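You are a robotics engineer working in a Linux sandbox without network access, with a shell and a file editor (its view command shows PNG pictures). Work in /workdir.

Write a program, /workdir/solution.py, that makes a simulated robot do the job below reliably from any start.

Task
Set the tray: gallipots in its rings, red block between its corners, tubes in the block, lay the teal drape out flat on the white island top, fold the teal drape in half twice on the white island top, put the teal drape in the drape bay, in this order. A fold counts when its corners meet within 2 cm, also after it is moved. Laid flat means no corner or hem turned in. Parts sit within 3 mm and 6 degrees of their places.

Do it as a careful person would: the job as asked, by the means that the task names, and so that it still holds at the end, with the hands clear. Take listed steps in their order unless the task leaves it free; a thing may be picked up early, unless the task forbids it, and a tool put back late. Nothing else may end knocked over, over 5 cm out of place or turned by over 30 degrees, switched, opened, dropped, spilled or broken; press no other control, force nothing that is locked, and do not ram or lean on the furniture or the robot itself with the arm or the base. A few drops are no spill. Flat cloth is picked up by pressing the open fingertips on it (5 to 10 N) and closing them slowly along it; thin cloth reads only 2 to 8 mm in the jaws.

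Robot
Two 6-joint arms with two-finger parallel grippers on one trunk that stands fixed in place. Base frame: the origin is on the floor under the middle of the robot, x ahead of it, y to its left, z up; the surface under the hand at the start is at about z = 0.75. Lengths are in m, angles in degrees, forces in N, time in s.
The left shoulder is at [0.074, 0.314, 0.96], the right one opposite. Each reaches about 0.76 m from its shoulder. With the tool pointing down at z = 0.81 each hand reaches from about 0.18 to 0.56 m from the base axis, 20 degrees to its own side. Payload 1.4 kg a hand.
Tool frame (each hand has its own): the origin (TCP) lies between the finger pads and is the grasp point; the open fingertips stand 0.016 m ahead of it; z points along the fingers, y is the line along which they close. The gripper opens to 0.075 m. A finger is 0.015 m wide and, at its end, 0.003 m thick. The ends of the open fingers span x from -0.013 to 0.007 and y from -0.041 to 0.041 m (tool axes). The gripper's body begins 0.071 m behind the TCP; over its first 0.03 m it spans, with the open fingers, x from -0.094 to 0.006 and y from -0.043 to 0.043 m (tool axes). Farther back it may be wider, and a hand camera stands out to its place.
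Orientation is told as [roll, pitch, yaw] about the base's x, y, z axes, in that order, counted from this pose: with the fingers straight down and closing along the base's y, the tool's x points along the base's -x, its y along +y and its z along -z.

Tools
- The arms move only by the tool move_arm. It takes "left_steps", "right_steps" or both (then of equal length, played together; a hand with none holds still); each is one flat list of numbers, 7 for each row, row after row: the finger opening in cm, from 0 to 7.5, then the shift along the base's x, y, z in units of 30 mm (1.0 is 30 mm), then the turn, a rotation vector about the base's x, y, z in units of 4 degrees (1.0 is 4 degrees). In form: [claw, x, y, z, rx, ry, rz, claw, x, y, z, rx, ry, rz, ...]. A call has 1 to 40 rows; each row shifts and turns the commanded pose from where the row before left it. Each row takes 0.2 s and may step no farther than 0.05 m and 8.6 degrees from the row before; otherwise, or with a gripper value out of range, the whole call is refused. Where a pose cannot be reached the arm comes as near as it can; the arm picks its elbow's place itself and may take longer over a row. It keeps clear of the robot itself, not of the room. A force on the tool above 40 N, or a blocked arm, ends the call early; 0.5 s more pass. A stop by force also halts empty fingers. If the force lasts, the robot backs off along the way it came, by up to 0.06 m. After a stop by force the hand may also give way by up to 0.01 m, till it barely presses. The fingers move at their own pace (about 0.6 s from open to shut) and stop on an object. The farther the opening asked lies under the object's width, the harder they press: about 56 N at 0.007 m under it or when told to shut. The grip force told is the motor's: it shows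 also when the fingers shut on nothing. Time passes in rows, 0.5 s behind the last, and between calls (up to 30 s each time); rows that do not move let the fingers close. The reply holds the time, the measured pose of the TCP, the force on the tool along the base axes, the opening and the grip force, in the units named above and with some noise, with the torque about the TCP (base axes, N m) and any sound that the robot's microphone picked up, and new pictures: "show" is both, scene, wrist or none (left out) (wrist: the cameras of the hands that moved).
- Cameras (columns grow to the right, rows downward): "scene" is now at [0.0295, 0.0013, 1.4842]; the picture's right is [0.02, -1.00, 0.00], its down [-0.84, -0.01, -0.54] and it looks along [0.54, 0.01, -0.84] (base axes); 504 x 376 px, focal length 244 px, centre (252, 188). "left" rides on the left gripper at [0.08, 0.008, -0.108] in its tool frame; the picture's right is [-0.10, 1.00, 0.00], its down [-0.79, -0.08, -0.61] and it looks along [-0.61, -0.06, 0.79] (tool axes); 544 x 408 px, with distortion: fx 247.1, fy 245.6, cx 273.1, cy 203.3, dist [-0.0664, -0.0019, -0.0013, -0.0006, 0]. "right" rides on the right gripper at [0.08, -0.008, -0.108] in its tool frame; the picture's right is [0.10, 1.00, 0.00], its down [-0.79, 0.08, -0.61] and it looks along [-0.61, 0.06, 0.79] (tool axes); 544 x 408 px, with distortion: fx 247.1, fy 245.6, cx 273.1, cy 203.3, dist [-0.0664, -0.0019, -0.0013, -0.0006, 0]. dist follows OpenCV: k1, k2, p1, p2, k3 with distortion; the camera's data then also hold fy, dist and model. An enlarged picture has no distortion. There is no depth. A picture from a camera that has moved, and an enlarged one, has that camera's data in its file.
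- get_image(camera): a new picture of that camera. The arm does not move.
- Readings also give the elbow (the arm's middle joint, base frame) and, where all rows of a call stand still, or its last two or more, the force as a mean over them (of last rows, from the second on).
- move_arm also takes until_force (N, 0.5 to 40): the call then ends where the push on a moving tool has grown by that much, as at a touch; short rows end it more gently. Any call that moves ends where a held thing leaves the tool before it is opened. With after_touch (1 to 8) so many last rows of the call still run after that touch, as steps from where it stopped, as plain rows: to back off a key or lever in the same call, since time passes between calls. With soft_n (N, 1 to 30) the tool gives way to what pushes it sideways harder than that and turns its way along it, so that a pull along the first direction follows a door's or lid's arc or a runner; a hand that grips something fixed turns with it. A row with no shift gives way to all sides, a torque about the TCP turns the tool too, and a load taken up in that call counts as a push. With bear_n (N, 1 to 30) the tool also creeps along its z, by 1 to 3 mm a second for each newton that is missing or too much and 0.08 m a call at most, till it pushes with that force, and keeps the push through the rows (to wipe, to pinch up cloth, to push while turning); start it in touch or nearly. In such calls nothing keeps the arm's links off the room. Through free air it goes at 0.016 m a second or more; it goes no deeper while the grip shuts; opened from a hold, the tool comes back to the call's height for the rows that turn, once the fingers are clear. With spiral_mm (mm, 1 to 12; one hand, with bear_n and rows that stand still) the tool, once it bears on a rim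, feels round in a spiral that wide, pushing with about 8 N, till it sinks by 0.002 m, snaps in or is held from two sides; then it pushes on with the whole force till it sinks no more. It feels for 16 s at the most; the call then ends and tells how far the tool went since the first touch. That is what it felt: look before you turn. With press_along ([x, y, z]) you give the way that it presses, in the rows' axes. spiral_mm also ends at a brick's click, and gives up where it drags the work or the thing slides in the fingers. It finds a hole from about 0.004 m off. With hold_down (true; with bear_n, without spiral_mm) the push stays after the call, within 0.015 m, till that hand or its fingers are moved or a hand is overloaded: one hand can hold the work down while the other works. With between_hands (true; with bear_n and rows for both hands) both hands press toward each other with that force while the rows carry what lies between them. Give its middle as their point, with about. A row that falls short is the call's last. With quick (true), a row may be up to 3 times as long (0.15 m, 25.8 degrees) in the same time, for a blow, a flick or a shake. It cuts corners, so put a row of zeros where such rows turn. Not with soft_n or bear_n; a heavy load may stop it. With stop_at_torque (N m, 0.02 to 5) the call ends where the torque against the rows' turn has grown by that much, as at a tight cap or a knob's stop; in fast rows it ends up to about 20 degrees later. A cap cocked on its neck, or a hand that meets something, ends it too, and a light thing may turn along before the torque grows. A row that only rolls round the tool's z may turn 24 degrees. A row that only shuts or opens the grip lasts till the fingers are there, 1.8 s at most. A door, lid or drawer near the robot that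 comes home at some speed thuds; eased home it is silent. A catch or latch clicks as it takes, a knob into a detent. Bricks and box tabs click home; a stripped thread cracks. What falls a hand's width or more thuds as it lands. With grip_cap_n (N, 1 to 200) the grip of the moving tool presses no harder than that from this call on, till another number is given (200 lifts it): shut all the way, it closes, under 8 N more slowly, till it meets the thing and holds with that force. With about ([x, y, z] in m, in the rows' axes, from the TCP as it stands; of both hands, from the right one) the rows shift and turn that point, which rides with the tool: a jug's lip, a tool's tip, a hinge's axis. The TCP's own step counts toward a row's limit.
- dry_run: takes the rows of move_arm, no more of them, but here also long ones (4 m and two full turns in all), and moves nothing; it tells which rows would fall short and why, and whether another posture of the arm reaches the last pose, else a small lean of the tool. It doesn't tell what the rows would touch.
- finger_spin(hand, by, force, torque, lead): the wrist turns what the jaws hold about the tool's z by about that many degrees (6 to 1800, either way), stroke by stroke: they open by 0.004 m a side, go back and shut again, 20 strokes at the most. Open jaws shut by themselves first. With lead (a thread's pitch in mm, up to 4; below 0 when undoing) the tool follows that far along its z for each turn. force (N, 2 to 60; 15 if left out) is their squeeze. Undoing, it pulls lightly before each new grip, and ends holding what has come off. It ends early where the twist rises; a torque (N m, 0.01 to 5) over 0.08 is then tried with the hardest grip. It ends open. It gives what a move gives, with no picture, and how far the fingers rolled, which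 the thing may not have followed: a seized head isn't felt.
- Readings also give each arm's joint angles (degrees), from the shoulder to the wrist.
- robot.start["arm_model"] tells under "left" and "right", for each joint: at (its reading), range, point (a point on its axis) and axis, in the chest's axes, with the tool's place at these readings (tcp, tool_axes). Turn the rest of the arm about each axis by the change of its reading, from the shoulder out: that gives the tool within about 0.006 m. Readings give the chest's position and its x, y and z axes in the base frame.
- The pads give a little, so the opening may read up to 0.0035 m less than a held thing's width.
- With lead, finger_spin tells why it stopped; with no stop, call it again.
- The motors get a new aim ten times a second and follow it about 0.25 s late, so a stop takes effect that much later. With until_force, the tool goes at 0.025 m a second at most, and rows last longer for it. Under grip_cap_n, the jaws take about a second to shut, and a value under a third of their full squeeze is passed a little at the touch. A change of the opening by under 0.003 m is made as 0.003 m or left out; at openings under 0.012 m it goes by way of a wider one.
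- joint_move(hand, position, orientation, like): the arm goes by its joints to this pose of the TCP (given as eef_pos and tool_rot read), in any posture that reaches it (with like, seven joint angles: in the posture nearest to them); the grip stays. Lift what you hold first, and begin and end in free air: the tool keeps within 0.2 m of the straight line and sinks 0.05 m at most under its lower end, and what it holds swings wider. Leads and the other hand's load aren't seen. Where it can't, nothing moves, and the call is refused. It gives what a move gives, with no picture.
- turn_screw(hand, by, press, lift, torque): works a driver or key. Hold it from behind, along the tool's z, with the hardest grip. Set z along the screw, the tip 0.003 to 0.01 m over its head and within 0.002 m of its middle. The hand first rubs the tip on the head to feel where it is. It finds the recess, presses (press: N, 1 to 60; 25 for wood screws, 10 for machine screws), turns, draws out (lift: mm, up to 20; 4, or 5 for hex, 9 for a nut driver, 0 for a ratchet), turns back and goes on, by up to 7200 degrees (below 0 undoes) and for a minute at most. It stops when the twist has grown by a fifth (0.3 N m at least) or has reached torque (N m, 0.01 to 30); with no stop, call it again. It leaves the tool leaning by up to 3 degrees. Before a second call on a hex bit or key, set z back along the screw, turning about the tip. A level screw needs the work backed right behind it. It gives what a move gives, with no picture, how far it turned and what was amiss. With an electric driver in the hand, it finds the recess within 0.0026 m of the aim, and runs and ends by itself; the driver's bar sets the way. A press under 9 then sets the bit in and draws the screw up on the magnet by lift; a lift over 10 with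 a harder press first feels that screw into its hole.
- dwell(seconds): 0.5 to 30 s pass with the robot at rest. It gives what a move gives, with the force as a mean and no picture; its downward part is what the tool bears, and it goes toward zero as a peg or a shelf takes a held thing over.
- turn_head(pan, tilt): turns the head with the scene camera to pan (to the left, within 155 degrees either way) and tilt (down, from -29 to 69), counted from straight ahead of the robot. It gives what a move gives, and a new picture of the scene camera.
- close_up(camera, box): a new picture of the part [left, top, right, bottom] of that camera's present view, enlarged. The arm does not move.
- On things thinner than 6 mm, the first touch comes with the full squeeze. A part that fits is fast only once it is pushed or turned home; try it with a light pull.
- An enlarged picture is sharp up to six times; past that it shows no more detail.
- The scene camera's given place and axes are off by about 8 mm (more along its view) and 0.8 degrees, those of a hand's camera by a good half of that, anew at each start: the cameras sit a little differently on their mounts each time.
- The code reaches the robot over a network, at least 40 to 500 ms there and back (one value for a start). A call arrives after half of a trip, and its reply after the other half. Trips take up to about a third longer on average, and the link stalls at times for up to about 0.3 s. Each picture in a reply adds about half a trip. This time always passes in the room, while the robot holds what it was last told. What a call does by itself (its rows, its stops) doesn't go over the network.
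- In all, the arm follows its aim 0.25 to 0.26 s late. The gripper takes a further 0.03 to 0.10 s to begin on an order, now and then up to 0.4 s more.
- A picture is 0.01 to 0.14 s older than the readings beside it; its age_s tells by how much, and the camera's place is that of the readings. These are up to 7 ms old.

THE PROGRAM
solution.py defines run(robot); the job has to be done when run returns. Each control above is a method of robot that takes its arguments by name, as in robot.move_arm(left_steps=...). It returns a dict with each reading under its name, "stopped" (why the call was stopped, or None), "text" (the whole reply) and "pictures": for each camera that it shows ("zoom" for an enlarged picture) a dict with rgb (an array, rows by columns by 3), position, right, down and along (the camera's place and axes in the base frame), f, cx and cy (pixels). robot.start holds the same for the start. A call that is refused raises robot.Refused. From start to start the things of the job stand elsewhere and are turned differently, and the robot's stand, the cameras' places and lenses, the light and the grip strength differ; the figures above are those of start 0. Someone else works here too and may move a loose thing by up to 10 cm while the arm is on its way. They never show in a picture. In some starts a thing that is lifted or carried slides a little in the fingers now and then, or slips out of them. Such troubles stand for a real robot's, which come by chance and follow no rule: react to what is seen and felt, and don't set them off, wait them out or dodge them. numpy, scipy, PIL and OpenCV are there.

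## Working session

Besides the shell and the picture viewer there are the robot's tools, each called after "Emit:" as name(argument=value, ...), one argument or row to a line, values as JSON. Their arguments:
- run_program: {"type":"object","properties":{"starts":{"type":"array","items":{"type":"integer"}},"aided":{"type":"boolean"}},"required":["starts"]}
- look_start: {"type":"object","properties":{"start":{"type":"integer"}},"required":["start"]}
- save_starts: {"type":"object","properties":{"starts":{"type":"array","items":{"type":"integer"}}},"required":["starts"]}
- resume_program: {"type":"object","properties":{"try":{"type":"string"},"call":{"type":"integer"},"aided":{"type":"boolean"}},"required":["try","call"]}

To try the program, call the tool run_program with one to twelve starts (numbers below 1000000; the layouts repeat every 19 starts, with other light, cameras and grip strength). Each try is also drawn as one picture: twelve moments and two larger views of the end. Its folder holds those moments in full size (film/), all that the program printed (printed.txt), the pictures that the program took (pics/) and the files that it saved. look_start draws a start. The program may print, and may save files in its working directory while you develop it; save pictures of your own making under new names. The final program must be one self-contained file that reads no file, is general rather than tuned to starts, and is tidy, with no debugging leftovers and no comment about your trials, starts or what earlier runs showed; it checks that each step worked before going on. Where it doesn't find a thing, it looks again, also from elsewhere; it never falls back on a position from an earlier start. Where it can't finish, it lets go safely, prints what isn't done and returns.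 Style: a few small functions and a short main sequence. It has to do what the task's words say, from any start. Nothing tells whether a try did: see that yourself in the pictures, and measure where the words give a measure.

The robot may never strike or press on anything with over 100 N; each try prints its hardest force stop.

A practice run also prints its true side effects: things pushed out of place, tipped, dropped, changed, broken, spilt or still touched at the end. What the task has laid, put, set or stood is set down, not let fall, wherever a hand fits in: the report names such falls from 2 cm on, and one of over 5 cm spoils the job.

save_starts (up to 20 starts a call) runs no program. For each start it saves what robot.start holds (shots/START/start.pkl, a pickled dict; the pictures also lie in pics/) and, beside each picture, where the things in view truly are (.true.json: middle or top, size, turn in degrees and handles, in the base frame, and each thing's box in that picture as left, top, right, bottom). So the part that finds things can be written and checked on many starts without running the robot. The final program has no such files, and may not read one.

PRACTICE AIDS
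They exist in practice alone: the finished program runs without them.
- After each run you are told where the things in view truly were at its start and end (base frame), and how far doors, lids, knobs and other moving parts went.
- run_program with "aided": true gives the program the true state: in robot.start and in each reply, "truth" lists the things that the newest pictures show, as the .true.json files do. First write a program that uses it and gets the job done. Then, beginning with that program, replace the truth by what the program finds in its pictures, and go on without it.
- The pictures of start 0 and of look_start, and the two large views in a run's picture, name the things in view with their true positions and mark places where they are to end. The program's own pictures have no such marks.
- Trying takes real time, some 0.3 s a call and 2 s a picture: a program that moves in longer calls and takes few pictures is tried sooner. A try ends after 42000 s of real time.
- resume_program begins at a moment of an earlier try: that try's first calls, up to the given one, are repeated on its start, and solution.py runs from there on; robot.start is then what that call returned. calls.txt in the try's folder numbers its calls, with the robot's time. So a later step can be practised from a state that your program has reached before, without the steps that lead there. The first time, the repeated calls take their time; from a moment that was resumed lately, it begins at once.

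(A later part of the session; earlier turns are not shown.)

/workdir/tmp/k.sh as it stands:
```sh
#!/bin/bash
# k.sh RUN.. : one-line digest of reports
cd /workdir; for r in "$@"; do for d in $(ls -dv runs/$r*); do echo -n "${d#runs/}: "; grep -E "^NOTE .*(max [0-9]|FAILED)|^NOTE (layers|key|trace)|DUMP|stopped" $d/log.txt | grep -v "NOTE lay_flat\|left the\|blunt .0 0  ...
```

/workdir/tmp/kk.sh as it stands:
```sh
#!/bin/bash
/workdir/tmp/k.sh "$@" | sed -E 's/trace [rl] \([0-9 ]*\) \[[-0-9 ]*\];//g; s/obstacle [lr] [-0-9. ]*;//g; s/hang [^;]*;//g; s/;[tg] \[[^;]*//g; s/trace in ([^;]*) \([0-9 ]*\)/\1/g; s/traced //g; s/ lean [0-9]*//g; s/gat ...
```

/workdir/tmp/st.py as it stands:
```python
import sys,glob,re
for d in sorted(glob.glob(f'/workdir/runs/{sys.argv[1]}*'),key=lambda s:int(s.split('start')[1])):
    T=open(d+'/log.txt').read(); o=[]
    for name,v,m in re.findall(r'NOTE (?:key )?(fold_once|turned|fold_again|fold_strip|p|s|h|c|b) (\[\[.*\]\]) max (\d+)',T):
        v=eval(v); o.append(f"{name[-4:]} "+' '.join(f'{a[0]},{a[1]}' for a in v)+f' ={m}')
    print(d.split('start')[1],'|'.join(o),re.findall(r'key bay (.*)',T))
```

Emit:
run_program(
  starts=[76,77,78,79,80,81,82,83,84,85,86,87],
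  aided=true,
)

```text
start 76: the program ran to its end; ended at 707 s after 444 calls; force stops 0; side effects: none; picture: runs/105_start76/film.png
truly, at the start (base frame, m): steel gallipot middle [0.287, 0.375, 0.765], turned -32.0 degrees; steel gallipot middle [0.36, 0.375, 0.765], turned -90.0 degrees; red tube block middle [0.425, 0.362, 0.764], turned -100.0 degrees; flushing tube middle [0.519, 0.37, 0.794], turned -107.0 degrees; flushing tube middle [0.561, 0.357, 0.794], turned -107.0 degrees; teal drape middle [0.434, -0.245, 0.756], its own corners [[0.354, -0.088, 0.751], [0.28, -0.433, 0.751], [0.496, -0.38, 0.751], [0.569, -0.05, 0.751]], 48% lying open; white island top top [0.475, -0.165, 0.75], turned -90.0 degrees; drape bay top [0.486, 0.18, 0.754], turned -90.0 degrees; transfer tray middle [0.428, 0.18, 0.76], turned -90.0 degrees; island labels drawer middle [0.36, 0.115, 0.617], slid to 0.0 (shut 0.0, open 0.361); white tube stand middle [0.54, 0.363, 0.763], turned -107.0 degrees
truly, at the end (base frame, m): steel gallipot middle [0.299, 0.199, 0.769], turned -50.0 degrees; steel gallipot middle [0.299, 0.268, 0.769], turned -111.0 degrees; red tube block middle [0.3, 0.105, 0.768], turned -91.0 degrees; flushing tube middle [0.298, 0.087, 0.799], turned -170.0 degrees; flushing tube middle [0.301, 0.121, 0.799], turned -164.0 degrees; teal drape middle [0.488, 0.177, 0.761], its own corners [[0.555, 0.079, 0.756], [0.566, 0.059, 0.755], [0.558, 0.058, 0.757], [0.552, 0.084, 0.755]], 26% lying open; white island top top [0.475, -0.165, 0.75], turned -90.0 degrees; drape bay top [0.486, 0.18, 0.754], turned -90.0 degrees; island denuding drawer middle [0.36, -0.495, 0.617], slid to 0.0 (shut 0.0, open 0.361); yellow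 carry incubator lid middle [0.329, -0.905, 0.913], turned to -0.0 degrees (shut 0.0, open 95.0); yellow carry incubator middle [0.34, -0.905, 0.838], turned 90.0 degrees; white tube stand middle [0.538, 0.363, 0.763], turned -108.0 degrees
truly, parts that move: island labels drawer slides from 0 (shut) to 361 (open) mm: 0 at the start, 0 to 0 on the way, 0 at the end; island denuding drawer slides from 0 (shut) to 361 (open) mm: 0 at the start, 0 to 0 on the way, 0 at the end; yellow carry incubator lid turns from 0 (shut) to 95 (open) degrees: -0 at the start, -0 to -0 on the way, -0 at the end; island tissue drawer slides from 0 (shut) to 361 (open) mm: 0 at the start, 0 to 0 on the way, 0 at the end; island fourth cable flap turns from 0 (shut) to 95 (open) degrees: -0 at the start, -0 to -0 on the way, -0 at the end; island blocks drawer slides from 0 (shut) to 361 (open) mm: 0 at the start, 0 to 0 on the way, 0 at the end; yellow carry incubator power switch turns from -11 (shut) to 11 (open) degrees: -11 at the start, -11 to -11 on the way, -11 at the end; island third cable flap turns from 0 (shut) to 95 (open) degrees: -0 at the start, -0 to -0 on the way, -0 at the end

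start 77: the program ran to its end; ended at 734 s after 430 calls; force stops 0; side effects: none; picture: runs/105_start77/film.png
truly, at the start (base frame, m): steel gallipot middle [0.282, 0.377, 0.765], turned 84.0 degrees; steel gallipot middle [0.344, 0.351, 0.765], turned -84.0 degrees; red tube block middle [0.429, 0.376, 0.764], turned -93.0 degrees; flushing tube middle [0.496, 0.386, 0.794], turned -88.0 degrees; flushing tube middle [0.54, 0.387, 0.794], turned -88.0 degrees; teal drape middle [0.413, -0.225, 0.756], its own corners [[0.325, -0.072, 0.751], [0.269, -0.42, 0.751], [0.482, -0.356, 0.751], [0.538, -0.023, 0.752]], 47% lying open; white island top top [0.475, -0.165, 0.75], turned -90.0 degrees; drape bay top [0.486, 0.18, 0.754], turned -90.0 degrees; transfer tray middle [0.428, 0.18, 0.76], turned -90.0 degrees; white tube stand middle [0.518, 0.387, 0.763], turned -88.0 degrees; island labels drawer middle [0.36, 0.115, 0.617], slid to 0.0 (shut 0.0, open 0.361)
truly, at the end (base frame, m): steel gallipot middle [0.301, 0.268, 0.769], turned 65.0 degrees; steel gallipot middle [0.301, 0.197, 0.769], turned -119.0 degrees; red tube block middle [0.3, 0.105, 0.768], turned -91.0 degrees; flushing tube middle [0.301, 0.09, 0.799], turned -147.0 degrees; flushing tube middle [0.301, 0.121, 0.799], turned -147.0 degrees; teal drape middle [0.488, 0.173, 0.759], its own corners [[0.554, 0.061, 0.757], [0.553, 0.054, 0.766], [0.549, 0.063, 0.761], [0.554, 0.07, 0.755]], 27% lying open; white island top top [0.475, -0.165, 0.75], turned -90.0 degrees; drape bay top [0.486, 0.18, 0.754], turned -90.0 degrees; island denuding drawer middle [0.36, -0.495, 0.617], slid to 0.0 (shut 0.0, open 0.361); yellow carry incubator lid middle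 [0.329, -0.905, 0.913], turned to -0.0 degrees (shut 0.0, open 95.0); white tube stand middle [0.516, 0.387, 0.763], turned -88.0 degrees; yellow carry incubator middle [0.34, -0.905, 0.838], turned 90.0 degrees
truly, parts that move: island labels drawer slides from 0 (shut) to 361 (open) mm: 0 at the start, 0 to 0 on the way, 0 at the end; island denuding drawer slides from 0 (shut) to 361 (open) mm: 0 at the start, 0 to 0 on the way, 0 at the end; yellow carry incubator lid turns from 0 (shut) to 95 (open) degrees: -0 at the start, -0 to -0 on the way, -0 at the end; island tissue drawer slides from 0 (shut) to 361 (open) mm: 0 at the start, 0 to 0 on the way, 0 at the end; island blocks drawer slides from 0 (shut) to 361 (open) mm: 0 at the start, 0 to 0 on the way, 0 at the end; island fourth cable flap turns from 0 (shut) to 95 (open) degrees: -0 at the start, -0 to -0 on the way, -0 at the end; island third cable flap turns from 0 (shut) to 95 (open) degrees: -0 at the start, -0 to -0 on the way, -0 at the end

start 78: the program ran to its end; ended at 844 s after 465 calls; force stops 0; side effects: none; picture: runs/105_start78/film.png
truly, at the start (base frame, m): steel gallipot middle [0.286, 0.352, 0.765], turned -104.0 degrees; steel gallipot middle [0.37, 0.327, 0.765], turned -84.0 degrees; red tube block middle [0.484, 0.326, 0.764], turned -111.0 degrees; flushing tube middle [0.573, 0.314, 0.794], turned -62.0 degrees; flushing tube middle [0.612, 0.335, 0.794], turned -62.0 degrees; teal drape middle [0.353, -0.274, 0.756], its own corners [[0.236, -0.142, 0.751], [0.249, -0.494, 0.751], [0.446, -0.39, 0.751], [0.435, -0.053, 0.751]], 48% lying open; white island top top [0.475, -0.215, 0.75], turned -90.0 degrees; drape bay top [0.486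, 0.13, 0.754], turned -90.0 degrees; transfer tray middle [0.428, 0.13, 0.76], turned -90.0 degrees; island labels drawer middle [0.36, 0.065, 0.617], slid to 0.0 (shut 0.0, open 0.361); white tube stand middle [0.593, 0.324, 0.763], turned -62.0 degrees
truly, at the end (base frame, m): steel gallipot middle [0.299, 0.218, 0.769], turned -116.0 degrees; steel gallipot middle [0.299, 0.148, 0.769], turned -89.0 degrees; red tube block middle [0.301, 0.056, 0.768], turned -90.0 degrees; flushing tube middle [0.301, 0.04, 0.799], turned -109.0 degrees; flushing tube middle [0.301, 0.072, 0.799], turned -116.0 degrees; teal drape middle [0.488, 0.13, 0.759], its own corners [[0.564, 0.02, 0.757], [0.564, 0.02, 0.758], [0.552, 0.023, 0.762], [0.56, 0.025, 0.755]], 25% lying open; white island top top [0.475, -0.215, 0.75], turned -90.0 degrees; drape bay top [0.486, 0.13, 0.754], turned -90.0 degrees; island denuding drawer middle [0.36, -0.545, 0.617], slid to 0.0 (shut 0.0, open 0.361)
truly, parts that move: island labels drawer slides from 0 (shut) to 361 (open) mm: 0 at the start, 0 to 0 on the way, 0 at the end; island denuding drawer slides from 0 (shut) to 361 (open) mm: 0 at the start, 0 to 0 on the way, 0 at the end; yellow carry incubator lid turns from 0 (shut) to 95 (open) degrees: -0 at the start, -0 to -0 on the way, -0 at the end; island tissue drawer slides from 0 (shut) to 361 (open) mm: 0 at the start, 0 to 0 on the way, 0 at the end; island blocks drawer slides from 0 (shut) to 361 (open) mm: 0 at the start, 0 to 0 on the way, 0 at the end; island fourth cable flap turns from 0 (shut) to 95 (open) degrees: -0 at the start, -0 to -0 on the way, -0 at the end

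start 79: the program ran to its end; ended at 671 s after 399 calls; force stops 0; side effects: none; picture: runs/105_start79/film.png
truly, at the start (base frame, m): steel gallipot middle [0.314, 0.423, 0.765], turned 122.0 degrees; steel gallipot middle [0.399, 0.449, 0.765], turned -63.0 degrees; red tube block middle [0.531, 0.421, 0.764], turned -99.0 degrees; flushing tube middle [0.629, 0.447, 0.794], turned -86.0 degrees; flushing tube middle [0.673, 0.45, 0.794], turned -86.0 degrees; teal drape middle [0.429, -0.178, 0.756], its own corners [[0.363, -0.015, 0.751], [0.259, -0.352, 0.751], [0.479, -0.318, 0.751], [0.58, 0.004, 0.751]], 47% lying open; white island top top [0.525, -0.115, 0.75], turned -90.0 degrees; drape bay top [0.536, 0.23, 0.754], turned -90.0 degrees; transfer tray middle [0.478, 0.23, 0.76], turned -90.0 degrees; island labels drawer middle [0.41, 0.165, 0.617], slid to 0.0 (shut 0.0, open 0.361)
truly, at the end (base frame, m): steel gallipot middle [0.351, 0.248, 0.769], turned 94.0 degrees; steel gallipot middle [0.351, 0.318, 0.769], turned -89.0 degrees; red tube block middle [0.349, 0.156, 0.768], turned -90.0 degrees; flushing tube middle [0.349, 0.14, 0.799], turned -146.0 degrees; flushing tube middle [0.349, 0.172, 0.799], turned -147.0 degrees; teal drape middle [0.393, -0.113, 0.757], its own corners [[0.449, -0.174, 0.753], [0.472, -0.246, 0.751], [0.464, -0.259, 0.751], [0.446, -0.173, 0.751]], 32% lying open; white island top top [0.525, -0.115, 0.75], turned -90.0 degrees; drape bay top [0.536, 0.23, 0.754], turned -90.0 degrees; yellow carry incubator lid middle [0.379, -0.855, 0.913], turned to -0.0 degrees (shut 0.0, open 95.0); yellow carry incubator middle [0.39, -0.855, 0.838], turned 90.0 degrees; island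 denuding drawer middle [0.41, -0.445, 0.617], slid to 0.0 (shut 0.0, open 0.361); transfer tray middle [0.478, 0.23, 0.76], turned -90.0 degrees
truly, parts that move: island labels drawer slides from 0 (shut) to 361 (open) mm: 0 at the start, 0 to 0 on the way, 0 at the end; island denuding drawer slides from 0 (shut) to 361 (open) mm: 0 at the start, 0 to 0 on the way, 0 at the end; yellow carry incubator lid turns from 0 (shut) to 95 (open) degrees: -0 at the start, -0 to -0 on the way, -0 at the end; island tissue drawer slides from 0 (shut) to 361 (open) mm: 0 at the start, 0 to 0 on the way, 0 at the end; island blocks drawer slides from 0 (shut) to 361 (open) mm: 0 at the start, 0 to 0 on the way, 0 at the end; yellow carry incubator power switch turns from -11 (shut) to 11 (open) degrees: -11 at the start, -11 to -11 on the way, -11 at the end; island fourth cable flap turns from 0 (shut) to 95 (open) degrees: -0 at the start, -0 to -0 on the way, -0 at the end; island third cable flap turns from 0 (shut) to 95 (open) degrees: -0 at the start, -0 to -0 on the way, -0 at the end
Stopped because the corners of the second fold do not meet. Not done: fold it in half again, put the drape in its bay.

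start 80: the program ran to its end; ended at 760 s after 425 calls; force stops 0; side effects: none; picture: runs/105_start80/film.png
truly, at the start (base frame, m): steel gallipot middle [0.306, 0.308, 0.765], turned -158.0 degrees; steel gallipot middle [0.438, 0.328, 0.765], turned -105.0 degrees; red tube block middle [0.497, 0.331, 0.764], turned -91.0 degrees; flushing tube middle [0.553, 0.345, 0.794], turned -90.0 degrees; flushing tube middle [0.597, 0.345, 0.794], turned -90.0 degrees; teal drape middle [0.443, -0.259, 0.756], its own corners [[0.305, -0.148, 0.751], [0.378, -0.493, 0.751], [0.554, -0.357, 0.751], [0.486, -0.026, 0.751]], 47% lying open; white island top top [0.525, -0.215, 0.75], turned -90.0 degrees; drape bay top [0.536, 0.13, 0.754], turned -90.0 degrees; transfer tray middle [0.478, 0.13, 0.76], turned -90.0 degrees; island labels drawer middle [0.41, 0.065, 0.617], slid to 0.0 (shut 0.0, open 0.361); white tube stand middle [0.575, 0.345, 0.763], turned -90.0 degrees
truly, at the end (base frame, m): steel gallipot middle [0.349, 0.148, 0.769], turned -160.0 degrees; steel gallipot middle [0.349, 0.218, 0.769], turned -108.0 degrees; red tube block middle [0.35, 0.055, 0.768], turned -90.0 degrees; flushing tube middle [0.35, 0.039, 0.799], turned -146.0 degrees; flushing tube middle [0.35, 0.071, 0.799], turned -146.0 degrees; teal drape middle [0.529, 0.132, 0.761], its own corners [[0.589, 0.022, 0.757], [0.589, 0.009, 0.755], [0.578, 0.013, 0.759], [0.589, 0.025, 0.755]], 25% lying open; white island top top [0.525, -0.215, 0.75], turned -90.0 degrees; drape bay top [0.536, 0.13, 0.754], turned -90.0 degrees; island denuding drawer middle [0.41, -0.545, 0.617], slid to 0.0 (shut 0.0, open 0.361)
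truly, parts that move: island labels drawer slides from 0 (shut) to 361 (open) mm: 0 at the start, 0 to 0 on the way, 0 at the end; island denuding drawer slides from 0 (shut) to 361 (open) mm: 0 at the start, 0 to 0 on the way, 0 at the end; island tissue drawer slides from 0 (shut) to 361 (open) mm: 0 at the start, 0 to 0 on the way, 0 at the end; island blocks drawer slides from 0 (shut) to 361 (open) mm: 0 at the start, 0 to 0 on the way, 0 at the end; island fourth cable flap turns from 0 (shut) to 95 (open) degrees: -0 at the start, -0 to -0 on the way, -0 at the end; island third cable flap turns from 0 (shut) to 95 (open) degrees: -0 at the start, -0 to -0 on the way, -0 at the end

start 81: the program ran to its end; ended at 709 s after 437 calls; force stops 0; side effects: none; picture: runs/105_start81/film.png
truly, at the start (base frame, m): steel gallipot middle [0.297, 0.436, 0.765], turned -108.0 degrees; steel gallipot middle [0.391, 0.409, 0.765], turned -100.0 degrees; red tube block middle [0.505, 0.425, 0.764], turned -90.0 degrees; flushing tube middle [0.578, 0.427, 0.794], turned -68.0 degrees; flushing tube middle [0.619, 0.443, 0.794], turned -68.0 degrees; teal drape middle [0.461, -0.187, 0.756], its own corners [[0.399, -0.021, 0.751], [0.286, -0.355, 0.751], [0.508, -0.327, 0.751], [0.617, -0.009, 0.751]], 48% lying open; white island top top [0.525, -0.115, 0.75], turned -90.0 degrees; drape bay top [0.536, 0.23, 0.754], turned -90.0 degrees; transfer tray middle [0.478, 0.23, 0.76], turned -90.0 degrees; island labels drawer middle [0.41, 0.165, 0.617], slid to 0.0 (shut 0.0, open 0.361); white tube stand middle [0.599, 0.435, 0.763], turned -68.0 degrees
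truly, at the end (base frame, m): steel gallipot middle [0.35, 0.319, 0.769], turned -137.0 degrees; steel gallipot middle [0.351, 0.248, 0.769], turned -118.0 degrees; red tube block middle [0.35, 0.156, 0.768], turned -91.0 degrees; flushing tube middle [0.35, 0.14, 0.799], turned -133.0 degrees; flushing tube middle [0.35, 0.171, 0.799], turned -130.0 degrees; teal drape middle [0.54, 0.228, 0.759], its own corners [[0.616, 0.12, 0.757], [0.613, 0.117, 0.757], [0.605, 0.119, 0.76], [0.617, 0.124, 0.755]], 26% lying open; white island top top [0.525, -0.115, 0.75], turned -90.0 degrees; drape bay top [0.536, 0.23, 0.754], turned -90.0 degrees; yellow carry incubator lid middle [0.379, -0.855, 0.913], turned to -0.0 degrees (shut 0.0, open 95.0); island denuding drawer middle [0.41, -0.445, 0.617], slid to 0.0 (shut 0.0, open 0.361); yellow carry incubator middle [0.39, -0.855, 0.838], turned 90.0 degrees
truly, parts that move: island labels drawer slides from 0 (shut) to 361 (open) mm: 0 at the start, 0 to 0 on the way, 0 at the end; island denuding drawer slides from 0 (shut) to 361 (open) mm: 0 at the start, 0 to 0 on the way, 0 at the end; yellow carry incubator lid turns from 0 (shut) to 95 (open) degrees: -0 at the start, -0 to -0 on the way, -0 at the end; island tissue drawer slides from 0 (shut) to 361 (open) mm: 0 at the start, 0 to 0 on the way, 0 at the end; island fourth cable flap turns from 0 (shut) to 95 (open) degrees: -0 at the start, -0 to -0 on the way, -0 at the end; island blocks drawer slides from 0 (shut) to 361 (open) mm: 0 at the start, 0 to 0 on the way, 0 at the end; island third cable flap turns from 0 (shut) to 95 (open) degrees: -0 at the start, -0 to -0 on the way, -0 at the end

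start 82: the program ran to its end; ended at 667 s after 425 calls; force stops 1, the hardest at 40 N; side effects: none; picture: runs/105_start82/film.png
truly, at the start (base frame, m): steel gallipot middle [0.335, 0.45, 0.765], turned -66.0 degrees; steel gallipot middle [0.407, 0.444, 0.765], turned -100.0 degrees; red tube block middle [0.478, 0.443, 0.764], turned -91.0 degrees; flushing tube middle [0.542, 0.437, 0.794], turned -93.0 degrees; flushing tube middle [0.586, 0.435, 0.794], turned -93.0 degrees; teal drape middle [0.432, -0.176, 0.756], its own corners [[0.348, -0.021, 0.751], [0.283, -0.368, 0.751], [0.497, -0.309, 0.751], [0.562, 0.022, 0.751]], 48% lying open; white island top top [0.525, -0.115, 0.75], turned -90.0 degrees; drape bay top [0.536, 0.23, 0.754], turned -90.0 degrees; transfer tray middle [0.478, 0.23, 0.76], turned -90.0 degrees; island labels drawer middle [0.41, 0.165, 0.617], slid to 0.0 (shut 0.0, open 0.361); white tube stand middle [0.564, 0.436, 0.763], turned -93.0 degrees
truly, at the end (base frame, m): steel gallipot middle [0.35, 0.248, 0.769], turned -95.0 degrees; steel gallipot middle [0.349, 0.318, 0.769], turned -123.0 degrees; red tube block middle [0.35, 0.156, 0.768], turned -90.0 degrees; flushing tube middle [0.35, 0.14, 0.799], turned -148.0 degrees; flushing tube middle [0.35, 0.172, 0.799], turned -157.0 degrees; teal drape middle [0.611, -0.176, 0.756], its own corners [[0.781, -0.274, 0.772], [0.473, -0.204, 0.761], [0.422, -0.259, 0.751], [0.78, -0.283, 0.751]], 48% lying open; white island top top [0.525, -0.115, 0.75], turned -90.0 degrees; drape bay top [0.536, 0.23, 0.754], turned -90.0 degrees; yellow carry incubator lid middle [0.379, -0.855, 0.913], turned to -0.0 degrees (shut 0.0, open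 95.0); island denuding drawer middle [0.41, -0.445, 0.617], slid to 0.0 (shut 0.0, open 0.361); yellow carry incubator middle [0.39, -0.855, 0.838], turned 90.0 degrees; white tube stand middle [0.564, 0.436, 0.763], turned -93.0 degrees
truly, parts that move: island labels drawer slides from 0 (shut) to 361 (open) mm: 0 at the start, 0 to 0 on the way, 0 at the end; yellow carry incubator lid turns from 0 (shut) to 95 (open) degrees: -0 at the start, -0 to -0 on the way, -0 at the end; island denuding drawer slides from 0 (shut) to 361 (open) mm: 0 at the start, 0 to 0 on the way, 0 at the end; island tissue drawer slides from 0 (shut) to 361 (open) mm: 0 at the start, 0 to 0 on the way, 0 at the end; island blocks drawer slides from 0 (shut) to 361 (open) mm: 0 at the start, 0 to 0 on the way, 0 at the end; island fourth cable flap turns from 0 (shut) to 95 (open) degrees: -0 at the start, -0 to -0 on the way, -0 at the end; island third cable flap turns from 0 (shut) to 95 (open) degrees: -0 at the start, -0 to -0 on the way, -0 at the end
Stopped because the drape's hem was not where it had been seen. Not done: fold it in half again, put the drape in its bay.

start 83: the program ran to its end; ended at 623 s after 394 calls; force stops 0; side effects: none; picture: runs/105_start83/film.png
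truly, at the start (base frame, m): steel gallipot middle [0.292, 0.447, 0.765], turned -98.0 degrees; steel gallipot middle [0.354, 0.402, 0.765], turned -90.0 degrees; red tube block middle [0.469, 0.431, 0.764], turned -92.0 degrees; flushing tube middle [0.595, 0.449, 0.794], turned -102.0 degrees; flushing tube middle [0.638, 0.44, 0.794], turned -102.0 degrees; teal drape middle [0.428, -0.198, 0.756], its own corners [[0.322, -0.057, 0.751], [0.308, -0.41, 0.751], [0.512, -0.32, 0.751], [0.527, 0.017, 0.751]], 47% lying open; white island top top [0.525, -0.115, 0.75], turned -90.0 degrees; drape bay top [0.536, 0.23, 0.754], turned -90.0 degrees; transfer tray middle [0.478, 0.23, 0.76], turned -90.0 degrees; island labels drawer middle [0.41, 0.165, 0.617], slid to 0.0 (shut 0.0, open 0.361)
truly, at the end (base frame, m): steel gallipot middle [0.349, 0.318, 0.769], turned -131.0 degrees; steel gallipot middle [0.35, 0.249, 0.769], turned -109.0 degrees; red tube block middle [0.35, 0.155, 0.768], turned -89.0 degrees; flushing tube middle [0.351, 0.139, 0.799], turned -168.0 degrees; flushing tube middle [0.35, 0.171, 0.799], turned -168.0 degrees; teal drape middle [0.55, 0.234, 0.759], its own corners [[0.629, 0.128, 0.756], [0.632, 0.132, 0.757], [0.622, 0.129, 0.76], [0.632, 0.136, 0.755]], 25% lying open; white island top top [0.525, -0.115, 0.75], turned -90.0 degrees; drape bay top [0.536, 0.23, 0.754], turned -90.0 degrees; yellow carry incubator lid middle [0.379, -0.855, 0.913], turned to -0.0 degrees (shut 0.0, open 95.0); island denuding drawer middle [0.41, -0.445, 0.617], slid to 0.0 (shut 0.0, open 0.361); yellow carry incubator middle [0.39, -0.855, 0.838], turned 90.0 degrees; yellow carry incubator power switch middle [0.522, -0.793, 0.807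], turned to -11.0 degrees (shut -11.0, open 11.0)
truly, parts that move: island labels drawer slides from 0 (shut) to 361 (open) mm: 0 at the start, 0 to 0 on the way, 0 at the end; yellow carry incubator lid turns from 0 (shut) to 95 (open) degrees: -0 at the start, -0 to -0 on the way, -0 at the end; island denuding drawer slides from 0 (shut) to 361 (open) mm: 0 at the start, 0 to 0 on the way, 0 at the end; island tissue drawer slides from 0 (shut) to 361 (open) mm: 0 at the start, 0 to 0 on the way, 0 at the end; yellow carry incubator latch turns from 0 (shut) to 90 (open) degrees: 0 at the start, 0 to 0 on the way, 0 at the end; yellow carry incubator power switch turns from -11 (shut) to 11 (open) degrees: -11 at the start, -11 to -11 on the way, -11 at the end; island blocks drawer slides from 0 (shut) to 361 (open) mm: 0 at the start, 0 to 0 on the way, 0 at the end; island fourth cable flap turns from 0 (shut) to 95 (open) degrees: -0 at the start, -0 to -0 on the way, -0 at the end

start 84: the program ran to its end; ended at 741 s after 441 calls; force stops 1, the hardest at 40 N; side effects: none; picture: runs/105_start84/film.png
truly, at the start (base frame, m): steel gallipot middle [0.248, 0.361, 0.765], turned -91.0 degrees; steel gallipot middle [0.371, 0.371, 0.765], turned -70.0 degrees; red tube block middle [0.494, 0.393, 0.764], turned -120.0 degrees; flushing tube middle [0.58, 0.377, 0.794], turned -67.0 degrees; flushing tube middle [0.621, 0.395, 0.794], turned -67.0 degrees; teal drape middle [0.418, -0.247, 0.756], its own corners [[0.322, -0.099, 0.751], [0.283, -0.45, 0.751], [0.492, -0.375, 0.751], [0.533, -0.041, 0.751]], 48% lying open; white island top top [0.475, -0.165, 0.75], turned -90.0 degrees; drape bay top [0.486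, 0.18, 0.754], turned -90.0 degrees; transfer tray middle [0.428, 0.18, 0.76], turned -90.0 degrees; island labels drawer middle [0.36, 0.115, 0.617], slid to 0.0 (shut 0.0, open 0.361)
truly, at the end (base frame, m): steel gallipot middle [0.299, 0.198, 0.769], turned -102.0 degrees; steel gallipot middle [0.299, 0.267, 0.769], turned -83.0 degrees; red tube block middle [0.301, 0.106, 0.768], turned -90.0 degrees; flushing tube middle [0.301, 0.09, 0.799], turned -125.0 degrees; flushing tube middle [0.301, 0.122, 0.799], turned -125.0 degrees; teal drape middle [0.484, 0.173, 0.759], its own corners [[0.554, 0.059, 0.757], [0.557, 0.059, 0.758], [0.544, 0.063, 0.761], [0.552, 0.066, 0.755]], 26% lying open; white island top top [0.475, -0.165, 0.75], turned -90.0 degrees; drape bay top [0.486, 0.18, 0.754], turned -90.0 degrees; island denuding drawer middle [0.36, -0.495, 0.617], slid to 0.0 (shut 0.0, open 0.361); yellow carry incubator lid middle [0.329, -0.905, 0.913], turned to -0.0 degrees (shut 0.0, open 95.0); yellow carry incubator middle [0.34, -0.905, 0.838], turned 90.0 degrees
truly, parts that move: island labels drawer slides from 0 (shut) to 361 (open) mm: 0 at the start, 0 to 0 on the way, 0 at the end; island denuding drawer slides from 0 (shut) to 361 (open) mm: 0 at the start, 0 to 0 on the way, 0 at the end; yellow carry incubator lid turns from 0 (shut) to 95 (open) degrees: -0 at the start, -0 to -0 on the way, -0 at the end; island tissue drawer slides from 0 (shut) to 361 (open) mm: 0 at the start, 0 to 0 on the way, 0 at the end; island blocks drawer slides from 0 (shut) to 361 (open) mm: 0 at the start, 0 to 0 on the way, 0 at the end; island fourth cable flap turns from 0 (shut) to 95 (open) degrees: -0 at the start, -0 to -0 on the way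, -0 at the end; island third cable flap turns from 0 (shut) to 95 (open) degrees: -0 at the start, -0 to -0 on the way, -0 at the end

start 85: the program ran to its end; ended at 643 s after 440 calls; force stops 0; side effects: none; picture: runs/105_start85/film.png
truly, at the start (base frame, m): steel gallipot middle [0.295, 0.306, 0.765], turned -78.0 degrees; steel gallipot middle [0.361, 0.283, 0.765], turned -91.0 degrees; red tube block middle [0.435, 0.279, 0.764], turned -99.0 degrees; flushing tube middle [0.529, 0.255, 0.794], turned -75.0 degrees; flushing tube middle [0.571, 0.266, 0.794], turned -75.0 degrees; teal drape middle [0.462, -0.344, 0.756], its own corners [[0.314, -0.248, 0.751], [0.423, -0.584, 0.751], [0.583, -0.43, 0.751], [0.482, -0.108, 0.751]], 48% lying open; white island top top [0.475, -0.265, 0.75], turned -90.0 degrees; drape bay top [0.486, 0.08, 0.754], turned -90.0 degrees; transfer tray middle [0.428, 0.08, 0.76], turned -90.0 degrees; island labels drawer middle [0.36, 0.015, 0.617], slid to 0.0 (shut 0.0, open 0.361); white tube stand middle [0.55, 0.261, 0.763], turned -75.0 degrees
truly, at the end (base frame, m): steel gallipot middle [0.299, 0.168, 0.769], turned -77.0 degrees; steel gallipot middle [0.3, 0.099, 0.769], turned -89.0 degrees; red tube block middle [0.301, 0.004, 0.768], turned -90.0 degrees; flushing tube middle [0.301, -0.012, 0.799], turned -124.0 degrees; flushing tube middle [0.301, 0.02, 0.799], turned -124.0 degrees; teal drape middle [0.506, 0.104, 0.76], its own corners [[0.609, 0.031, 0.765], [0.609, 0.028, 0.768], [0.602, 0.021, 0.767], [0.609, 0.03, 0.763]], 26% lying open; white island top top [0.475, -0.265, 0.75], turned -90.0 degrees; drape bay top [0.486, 0.08, 0.754], turned -90.0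 degrees; island denuding drawer middle [0.36, -0.595, 0.617], slid to 0.0 (shut 0.0, open 0.361)
truly, parts that move: island labels drawer slides from 0 (shut) to 361 (open) mm: 0 at the start, 0 to 0 on the way, 0 at the end; island denuding drawer slides from 0 (shut) to 361 (open) mm: 0 at the start, 0 to 0 on the way, 0 at the end; island tissue drawer slides from 0 (shut) to 361 (open) mm: 0 at the start, 0 to 0 on the way, 0 at the end; island third cable flap turns from 0 (shut) to 95 (open) degrees: -0 at the start, -0 to -0 on the way, -0 at the end; island blocks drawer slides from 0 (shut) to 361 (open) mm: 0 at the start, 0 to 0 on the way, 0 at the end; island fourth cable flap turns from 0 (shut) to 95 (open) degrees: -0 at the start, -0 to -0 on the way, -0 at the end
Stopped because the drape does not lie within its bay. Not done: put the drape in its bay.

start 86: the program ran to its end; ended at 672 s after 429 calls; force stops 1, the hardest at 40 N; side effects: none; picture: runs/105_start86/film.png
truly, at the start (base frame, m): steel gallipot middle [0.323, 0.312, 0.765], turned 144.0 degrees; steel gallipot middle [0.421, 0.3, 0.765], turned -82.0 degrees; red tube block middle [0.497, 0.337, 0.764], turned -100.0 degrees; flushing tube middle [0.571, 0.342, 0.794], turned -99.0 degrees; flushing tube middle [0.615, 0.335, 0.794], turned -99.0 degrees; teal drape middle [0.485, -0.261, 0.756], its own corners [[0.338, -0.164, 0.751], [0.444, -0.501, 0.751], [0.605, -0.347, 0.751], [0.507, -0.026, 0.751]], 47% lying open; white island top top [0.525, -0.215, 0.75], turned -90.0 degrees; drape bay top [0.536, 0.13, 0.754], turned -90.0 degrees; transfer tray middle [0.478, 0.13, 0.76], turned -90.0 degrees; island labels drawer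 middle [0.41, 0.065, 0.617], slid to 0.0 (shut 0.0, open 0.361); white tube stand middle [0.593, 0.339, 0.763], turned -99.0 degrees
truly, at the end (base frame, m): steel gallipot middle [0.349, 0.219, 0.769], turned 136.0 degrees; steel gallipot middle [0.349, 0.148, 0.769], turned -79.0 degrees; red tube block middle [0.351, 0.055, 0.768], turned -91.0 degrees; flushing tube middle [0.351, 0.039, 0.799], turned -150.0 degrees; flushing tube middle [0.351, 0.071, 0.799], turned -153.0 degrees; teal drape middle [0.617, -0.242, 0.755], its own corners [[0.718, -0.42, 0.756], [0.436, -0.205, 0.757], [0.421, -0.226, 0.751], [0.725, -0.413, 0.751]], 48% lying open; white island top top [0.525, -0.215, 0.75], turned -90.0 degrees; drape bay top [0.536, 0.13, 0.754], turned -90.0 degrees; island denuding drawer middle [0.41, -0.545, 0.617], slid to 0.0 (shut 0.0, open 0.361)
truly, parts that move: island labels drawer slides from 0 (shut) to 361 (open) mm: 0 at the start, 0 to 0 on the way, 0 at the end; island denuding drawer slides from 0 (shut) to 361 (open) mm: 0 at the start, 0 to 0 on the way, 0 at the end; island tissue drawer slides from 0 (shut) to 361 (open) mm: 0 at the start, 0 to 0 on the way, 0 at the end; island blocks drawer slides from 0 (shut) to 361 (open) mm: 0 at the start, 0 to 0 on the way, 0 at the end; island third cable flap turns from 0 (shut) to 95 (open) degrees: -0 at the start, -0 to -0 on the way, -0 at the end; island fourth cable flap turns from 0 (shut) to 95 (open) degrees: -0 at the start, -0 to -0 on the way, -0 at the end
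Stopped because the drape is out of the left arm's reach. Not done: fold it in half again, put the drape in its bay.

start 87: the program ran to its end; ended at 648 s after 450 calls; force stops 0; side effects: none; picture: runs/105_start87/film.png
truly, at the start (base frame, m): steel gallipot middle [0.26, 0.421, 0.765], turned 161.0 degrees; steel gallipot middle [0.35, 0.411, 0.765], turned -94.0 degrees; red tube block middle [0.465, 0.419, 0.764], turned 109.0 degrees; flushing tube middle [0.581, 0.422, 0.794], turned -111.0 degrees; flushing tube middle [0.623, 0.407, 0.794], turned -111.0 degrees; teal drape middle [0.469, -0.171, 0.756], its own corners [[0.376, -0.021, 0.751], [0.332, -0.371, 0.751], [0.543, -0.3, 0.751], [0.587, 0.035, 0.751]], 47% lying open; white island top top [0.475, -0.115, 0.75], turned -90.0 degrees; drape bay top [0.486, 0.23, 0.754], turned -90.0 degrees; transfer tray middle [0.428, 0.23, 0.76], turned -90.0 degrees; island labels drawer middle [0.36, 0.165, 0.617], slid to 0.0 (shut 0.0, open 0.361)
truly, at the end (base frame, m): steel gallipot middle [0.3, 0.318, 0.77], turned 131.0 degrees; steel gallipot middle [0.299, 0.248, 0.769], turned -115.0 degrees; red tube block middle [0.3, 0.156, 0.768], turned 89.0 degrees; flushing tube middle [0.301, 0.14, 0.799], turned -167.0 degrees; flushing tube middle [0.3, 0.172, 0.799], turned -169.0 degrees; teal drape middle [0.491, 0.225, 0.76], its own corners [[0.563, 0.114, 0.757], [0.56, 0.109, 0.757], [0.555, 0.113, 0.76], [0.564, 0.121, 0.755]], 26% lying open; white island top top [0.475, -0.115, 0.75], turned -90.0 degrees; drape bay top [0.486, 0.23, 0.754], turned -90.0 degrees; yellow carry incubator lid middle [0.329, -0.855, 0.913], turned to -0.0 degrees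 (shut 0.0, open 95.0); island denuding drawer middle [0.36, -0.445, 0.617], slid to 0.0 (shut 0.0, open 0.361); yellow carry incubator middle [0.34, -0.855, 0.838], turned 90.0 degrees; yellow carry incubator power switch middle [0.472, -0.793, 0.807], turned to -11.0 degrees (shut -11.0, open 11.0); yellow carry incubator latch middle [0.447, -0.855, 0.933], turned to 0.0 degrees (shut 0.0, open 90.0); transfer tray middle [0.428, 0.23, 0.76], turned -90.0 degrees
truly, parts that move: island labels drawer slides from 0 (shut) to 361 (open) mm: 0 at the start, 0 to 0 on the way, 0 at the end; island denuding drawer slides from 0 (shut) to 361 (open) mm: 0 at the start, 0 to 0 on the way, 0 at the end; yellow carry incubator lid turns from 0 (shut) to 95 (open) degrees: -0 at the start, -0 to -0 on the way, -0 at the end; island tissue drawer slides from 0 (shut) to 361 (open) mm: 0 at the start, 0 to 0 on the way, 0 at the end; island fourth cable flap turns from 0 (shut) to 95 (open) degrees: -0 at the start, -0 to -0 on the way, -0 at the end; island blocks drawer slides from 0 (shut) to 361 (open) mm: 0 at the start, 0 to 0 on the way, 0 at the end; island third cable flap turns from 0 (shut) to 95 (open) degrees: -0 at the start, -0 to -0 on the way, -0 at the end; yellow carry incubator power switch turns from -11 (shut) to 11 (open) degrees: -11 at the start, -11 to -11 on the way, -11 at the end
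```

```bash
cd /workdir; python3 tmp/st.py 105 | sed -E 's/\|[psh] [^|]*//g'; tmp/kk.sh 105 | cut -c1-520; grep -h FAILED runs/105*/log.txt | cut -c1-300
```

```text
76 once -1,-1 2,10 =19|rned 0,0 7,1 =18|gain 3,-7 12,-26 12,-20 =28|c 3,-5 14,-25 6,-25 =28|b 3,-5 14,-25 6,-26 =28 ['[-94, -120] [116, 122]']
77 once 1,-2 10,9 =18|rned 0,-5 6,-8 =18|gain -1,-11 -1,-21 -1,-7 =21|c 0,-9 0,-16 -5,-7 =20|b 0,-9 -1,-16 -5,-7 =19 ['[-107, -125] [127, 119]']
78 once -4,0 7,9 =22|rned 2,2 8,-7 =21|gain 4,-8 7,-10 2,-4 =12|c 4,-4 4,-5 -8,-1 =13|b 4,-5 4,-5 -8,-2 =13 ['[-102, -108] [119, 121]']
79 once -14,0 -3,8 =26|rned 0,12 8,6 =25 []
80 once -7,-1 4,6 =22|rned -1,5 4,-2 =21|gain -2,-5 3,-13 -2,-8 =13|c -1,-2 -1,-16 -12,-11 =16|b 0,-3 0,-16 -11,-12 =16 ['[-118, -120] [112, 131]']
81 once -41,-12 -1,12 =49|rned -1,3 11,1 =21|gain 0,-7 -2,-11 -7,-8 =11|c -1,-4 -4,-8 -12,-5 =13|b -1,-4 -4,-7 -12,-5 =13 ['[-99, -111] [123, 118]']
82 once -12,3 9,10 =24|rned 3,10 9,-8 =23 []
83 once -1,-4 2,8 =18|rned -2,0 8,-1 =18|gain -2,-9 3,-5 -3,-7 =9|c -3,-8 0,-4 -10,-6 =12|b -3,-8 0,-4 -10,-7 =13 ['[-84, -99] [135, 119]']
84 once 0,0 4,9 =20|rned 1,-3 7,-4 =18|gain 0,-10 6,-12 3,-4 =13|c 2,-7 6,-7 -8,-3 =14|b 2,-7 5,-7 -8,-3 =13 ['[-110, -118] [117, 117]']
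85 once -10,-1 -1,5 =18|rned -1,9 4,2 =18|gain -1,2 0,-8 -9,-9 =13|c 0,1 1,-1 -5,-8 =10|b 0,1 0,-2 -7,-9 =12 ['[-73, -99] [139, 144]']
86 once 8,-4 5,6 =16|rned -3,-9 5,-4 =15 []
87 once -48,-34 3,6 =69|rned -2,-7 5,-2 =16|gain -2,-10 -2,-17 -5,-12 =17|c -2,-7 -4,-12 -9,-8 =13|b -1,-7 -4,-12 -9,-8 =13 ['[-100, -118] [117, 119]']
105_76: V 1;@52;SLIPPED the gallipot is not where it was seen;nudge;@101;@137;@166;@215;@216;@253;fold_once [-1 -1 18,2 10 17] max 19;@290;turned [0 0 18,7 1 17] max 18;@304;G 26 [ 9. 11.];[180 37 40];r 26;[149 23 48];l 22;felt l 20;felt [0 0 -1];again [0 0];felt r 22;felt [0 0 -7];again [0 0];fold_again [3 -7 1,12 -26 0,12 -20 4] max 28;@391;p [3 -7 1,12 -26 0,10 -28 1] max 29;s [3 -7 1,10 -28 0,7 -29 1] max 29;G 22 [17. 14.];h [2 -8 1,9 -29 0,6 -30 1] max 30;c [3 -5 1,14 -25 0,6 -25 2] max 28;bay [-94 -120,116 12
105_77: V 2;@52;@90;@122;@167;@208;@209;@242;fold_once [1 -2 18,10 9 13] max 18;@277;turned [0 -5 18,6 -8 13] max 18;@289;G 32 [14. 12.];[152 39 40];r 25;[129 41 48];l 25;felt l 23;felt [0 0 -4];again [11 -6];felt r 24;felt [0 0 -2];again [-9 -11];fold_again [-1 -11 1,-1 -21 0,-1 -7 7] max 21;@373;p [-1 -12 1,-1 -21 0,-1 -8 7] max 21;s [-1 -11 1,-1 -21 0,-1 -8 7] max 21;G 22 [ 9. 11.];h [-2 -11 1,-2 -21 0,-2 -8 7] max 21;c [0 -9 2,0 -16 12,-5 -7 6] max 20;bay [-107 -125,127 119];b [0 -9 2,-1 -16 11,-5 -7 6] max 19;
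105_78: V 1;@55;nudge;@96;@137;@185;@224;@225;@274;fold_once [-4 0 22,7 9 15] max 22;@309;turned [2 2 21,8 -7 15] max 21;@321;draw 19;G 25 [10. 13.];[167 39 40];r 25;[154 52 48];l 25;felt l 20;felt [0 0 0];again [6 -3];felt r 21;felt [0 0 -8];again [2 -3];fold_again [4 -8 2,7 -10 3,2 -4 8] max 12;@415;p [4 -8 2,4 -9 3,-5 -2 8] max 12;s [4 -8 2,4 -9 3,-5 -2 8] max 12;G 34 [16. 16.];h [4 -8 2,4 -9 3,-7 -3 7] max 13;c [4 -4 2,4 -5 3,-8 -1 7] max 13;bay [-102 -108,119 121];b [4 -5 2,4 -5 3,-8 -2 7] max 13;stow [4 -5 2,
105_79: V 2;@54;@87;@121;@158;@201;@202;@241;fold_once [-14 0 23,-3 8 16] max 26;@278;turned [0 12 23,8 6 17] max 25;@290;G 24 [11. 19.];[166 62 40];r 18;missed;[169 65 40];r 22;[167 10 48];l 33;felt l 20;felt [0 0 -3];again [0 0];felt r 18;felt [0 0 7];again [0 0];FAILED Failed(the corners of the second fold do not meet) attempt 1856 fold_again 1791 check_size 1690;
105_80: V 1;@55;nudge;@92;@122;@162;@208;@209;@240;fold_once [-7 -1 21,4 6 12] max 22;@277;turned [-1 5 21,4 -2 14] max 21;@289;G 22 [14. 13.];[170 37 46];r 25;[141 47 48];l 25;felt l 18;felt [0 0 2];again [2 -5];felt r 22;felt [0 0 -5];again [-7 -2];fold_again [-2 -5 1,3 -13 1,-2 -8 6] max 13;@377;p [-1 -6 2,0 -17 0,-7 -12 5] max 17;s [-1 -6 2,-1 -17 0,-7 -12 5] max 17;G 29 [12. 21.];h [-1 -6 2,-1 -17 0,-8 -11 4] max 17;c [-1 -2 2,-1 -16 0,-12 -11 4] max 16;bay [-118 -120,112 131];b [0 -3 2,0 -16 0,-11 -12 4] max 
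105_81: V 2;@51;@88;@125;@163;@219;@220;@252;fold_once [-41 -12 24,-1 12 18] max 49;@287;turned [-1 3 19,11 1 18] max 21;@301;G 26 [11. 14.];[161 49 40];r 26;[155 43 48];l 26;felt l 19;felt [0 0 2];again [0 -3];felt r 20;felt [0 0 -8];again [-2 -4];fold_again [0 -7 2,-2 -11 2,-7 -8 5] max 11;@388;p [0 -7 2,-2 -11 2,-9 -7 5] max 12;s [-1 -7 2,-4 -10 2,-10 -6 5] max 12;G 54 [13. 11.];h [-1 -7 2,-5 -10 2,-11 -6 5] max 13;c [-1 -4 2,-4 -8 2,-12 -5 5] max 13;bay [-99 -111,123 118];b [-1 -4 2,-4 -7 2,-12 -5 5] max 13;sto
105_82: V 1;@51;@83;@113;@149;@199;@200;@231;fold_once [-12 3 21,9 10 11] max 24;@266;turned [3 10 21,9 -8 12] max 23;@278;G 25 [11. 12.];[173 37 40];#308 move_arm t=444.8 stopped in row 14 (right hand): the force on the tool passed its limit at 40 N (the readings are from after the stop); the comma;missed;[172 40 40];r 17;missed;RETRY the drapes corner could not be taken between the fingers;G 25 [14. 14.];[138 55 40];r 2;missed;[130 57 40];r 17;missed;RETRY the drapes corner could not be taken between the fingers;
105_83: V 2;@56;@83;@113;@144;@184;@185;@216;fold_once [-1 -4 18,2 8 17] max 18;@251;turned [-2 0 18,8 -1 17] max 18;@263;G 22 [10. 12.];[172 39 40];r 26;[148 32 48];l 22;felt l 14;felt [0 0 0];again [0 0];felt r 20;felt [0 0 0];again [-4 -4];fold_again [-2 -9 1,3 -5 2,-3 -7 5] max 9;@347;p [-1 -10 2,1 -5 2,-7 -6 5] max 10;s [-3 -9 2,0 -4 2,-8 -5 5] max 10;G 22 [15. 9.];h [-4 -9 2,0 -5 2,-9 -4 5] max 11;c [-3 -8 1,0 -4 2,-10 -6 5] max 12;bay [-84 -99,135 119];b [-3 -8 1,0 -4 2,-10 -7 5] max 13;stow [-3 -8 1,0 -4 2,
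105_84: V 1;SLIPPED the gallipot is not in the fingers;@68;@101;@137;@169;@205;@206;@241;fold_once [0 0 17,4 9 18] max 20;@280;turned [1 -3 16,7 -4 17] max 18;@294;G 31 [13. 12.];[161 33 40];#326 move_arm t=530.5 stopped in row 13 (right hand): the force on the tool passed its limit at 40 N (the readings are from after the stop); the comma;missed;[162 33 46];r 26;[143 53 48];l 25;felt l 22;felt [0 0 0];again [5 -1];felt r 19;felt [0 0 -8];again [-5 1];fold_again [0 -10 1,6 -12 3,3 -4 5] max 13;@392;p [0 -9 1,4 -10 
105_85: V 2;@52;@81;@115;@173;@222;@223;@254;fold_once [-10 -1 16,-1 5 14] max 18;@291;turned [-1 9 16,4 2 14] max 18;@303;G 23 [12. 8.];[168 43 40];r 26;[140 34 48];l 23;felt l 24;felt [0 0 -2];again [-9 0];felt r 27;felt [0 0 -8];again [10 3];fold_again [-1 2 3,0 -8 3,-9 -9 5] max 13;@388;p [-1 1 4,-4 -6 3,-13 -7 7] max 16;s [-1 2 4,-3 -6 3,-12 -7 6] max 15;G 81 [18. 7.];h [-1 1 3,-3 -5 3,-12 -5 6] max 14;c [0 1 1,1 -1 4,-5 -8 3] max 10;bay [-73 -99,139 144];b [0 1 2,0 -2 5,-7 -9 4] max 12;FAILED Failed(the drape
105_86: V 1;SLIPPED the gallipot is not where it was seen;@59;@97;@131;@171;@202;@203;@234;fold_once [8 -4 8,5 6 14] max 16;@269;turned [-3 -9 5,5 -4 14] max 15;@283;G 23 [ 8. 14.];[176 39 40];r 2;missed;[172 39 40];r 2;missed;RETRY the drapes corner could not be taken between the fingers;G 7 [15. 11.];[149 55 46];r 2;missed;[142 58 40];#393 move_arm t=598.4 stopped in row 12 (right hand): the force on the tool passed its limit at 40 N (the readings are from after the stop); the comma;missed;RETRY the drapes corner
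105_87: V 2;@74;@111;@139;@173;@227;@228;@263;fold_once [-48 -34 37,3 6 16] max 69;@297;turned [-2 -7 12,5 -2 16] max 16;@311;G 19 [ 9. 11.];[169 37 40];r 26;[142 35 48];l 26;felt l 21;felt [0 0 -2];again [0 -3];felt r 17;felt [0 0 -7];again [-4 -6];fold_again [-2 -10 1,-2 -17 2,-5 -12 5] max 17;@398;p [-2 -10 1,-4 -16 2,-7 -10 5] max 16;s [-3 -10 1,-6 -15 2,-8 -10 5] max 16;G 26 [13. 11.];h [-3 -10 1,-7 -15 2,-9 -10 5] max 16;c [-2 -7 2,-4 -12 2,-9 -8 5] max 13;bay [-100 -118,117 119];b [-1 -7 2,-4 -12 2,-9 -8 5] 
NOTE FAILED Failed('the corners of the second fold do not meet') [('run', 1868), ('attempt', 1856), ('fold_again', 1791), ('check_size', 1690)]
NOTE FAILED Slipped("the drape's hem was not where it had been seen") [('run', 1868), ('attempt', 1860), ('fold_again', 1789), ('take_end', 1771), ('gather', 1389), ('look_at_hem', 1346)]
NOTE FAILED Failed('the drape does not lie within its bay') [('run', 1868), ('attempt', 1856), ('stow', 1826)]
NOTE FAILED Failed("the drape is out of the left arm's reach") [('run', 1868), ('attempt', 1860), ('fold_again', 1789), ('take_end', 1771), ('gather', 1391), ('ease', 1331)]
```

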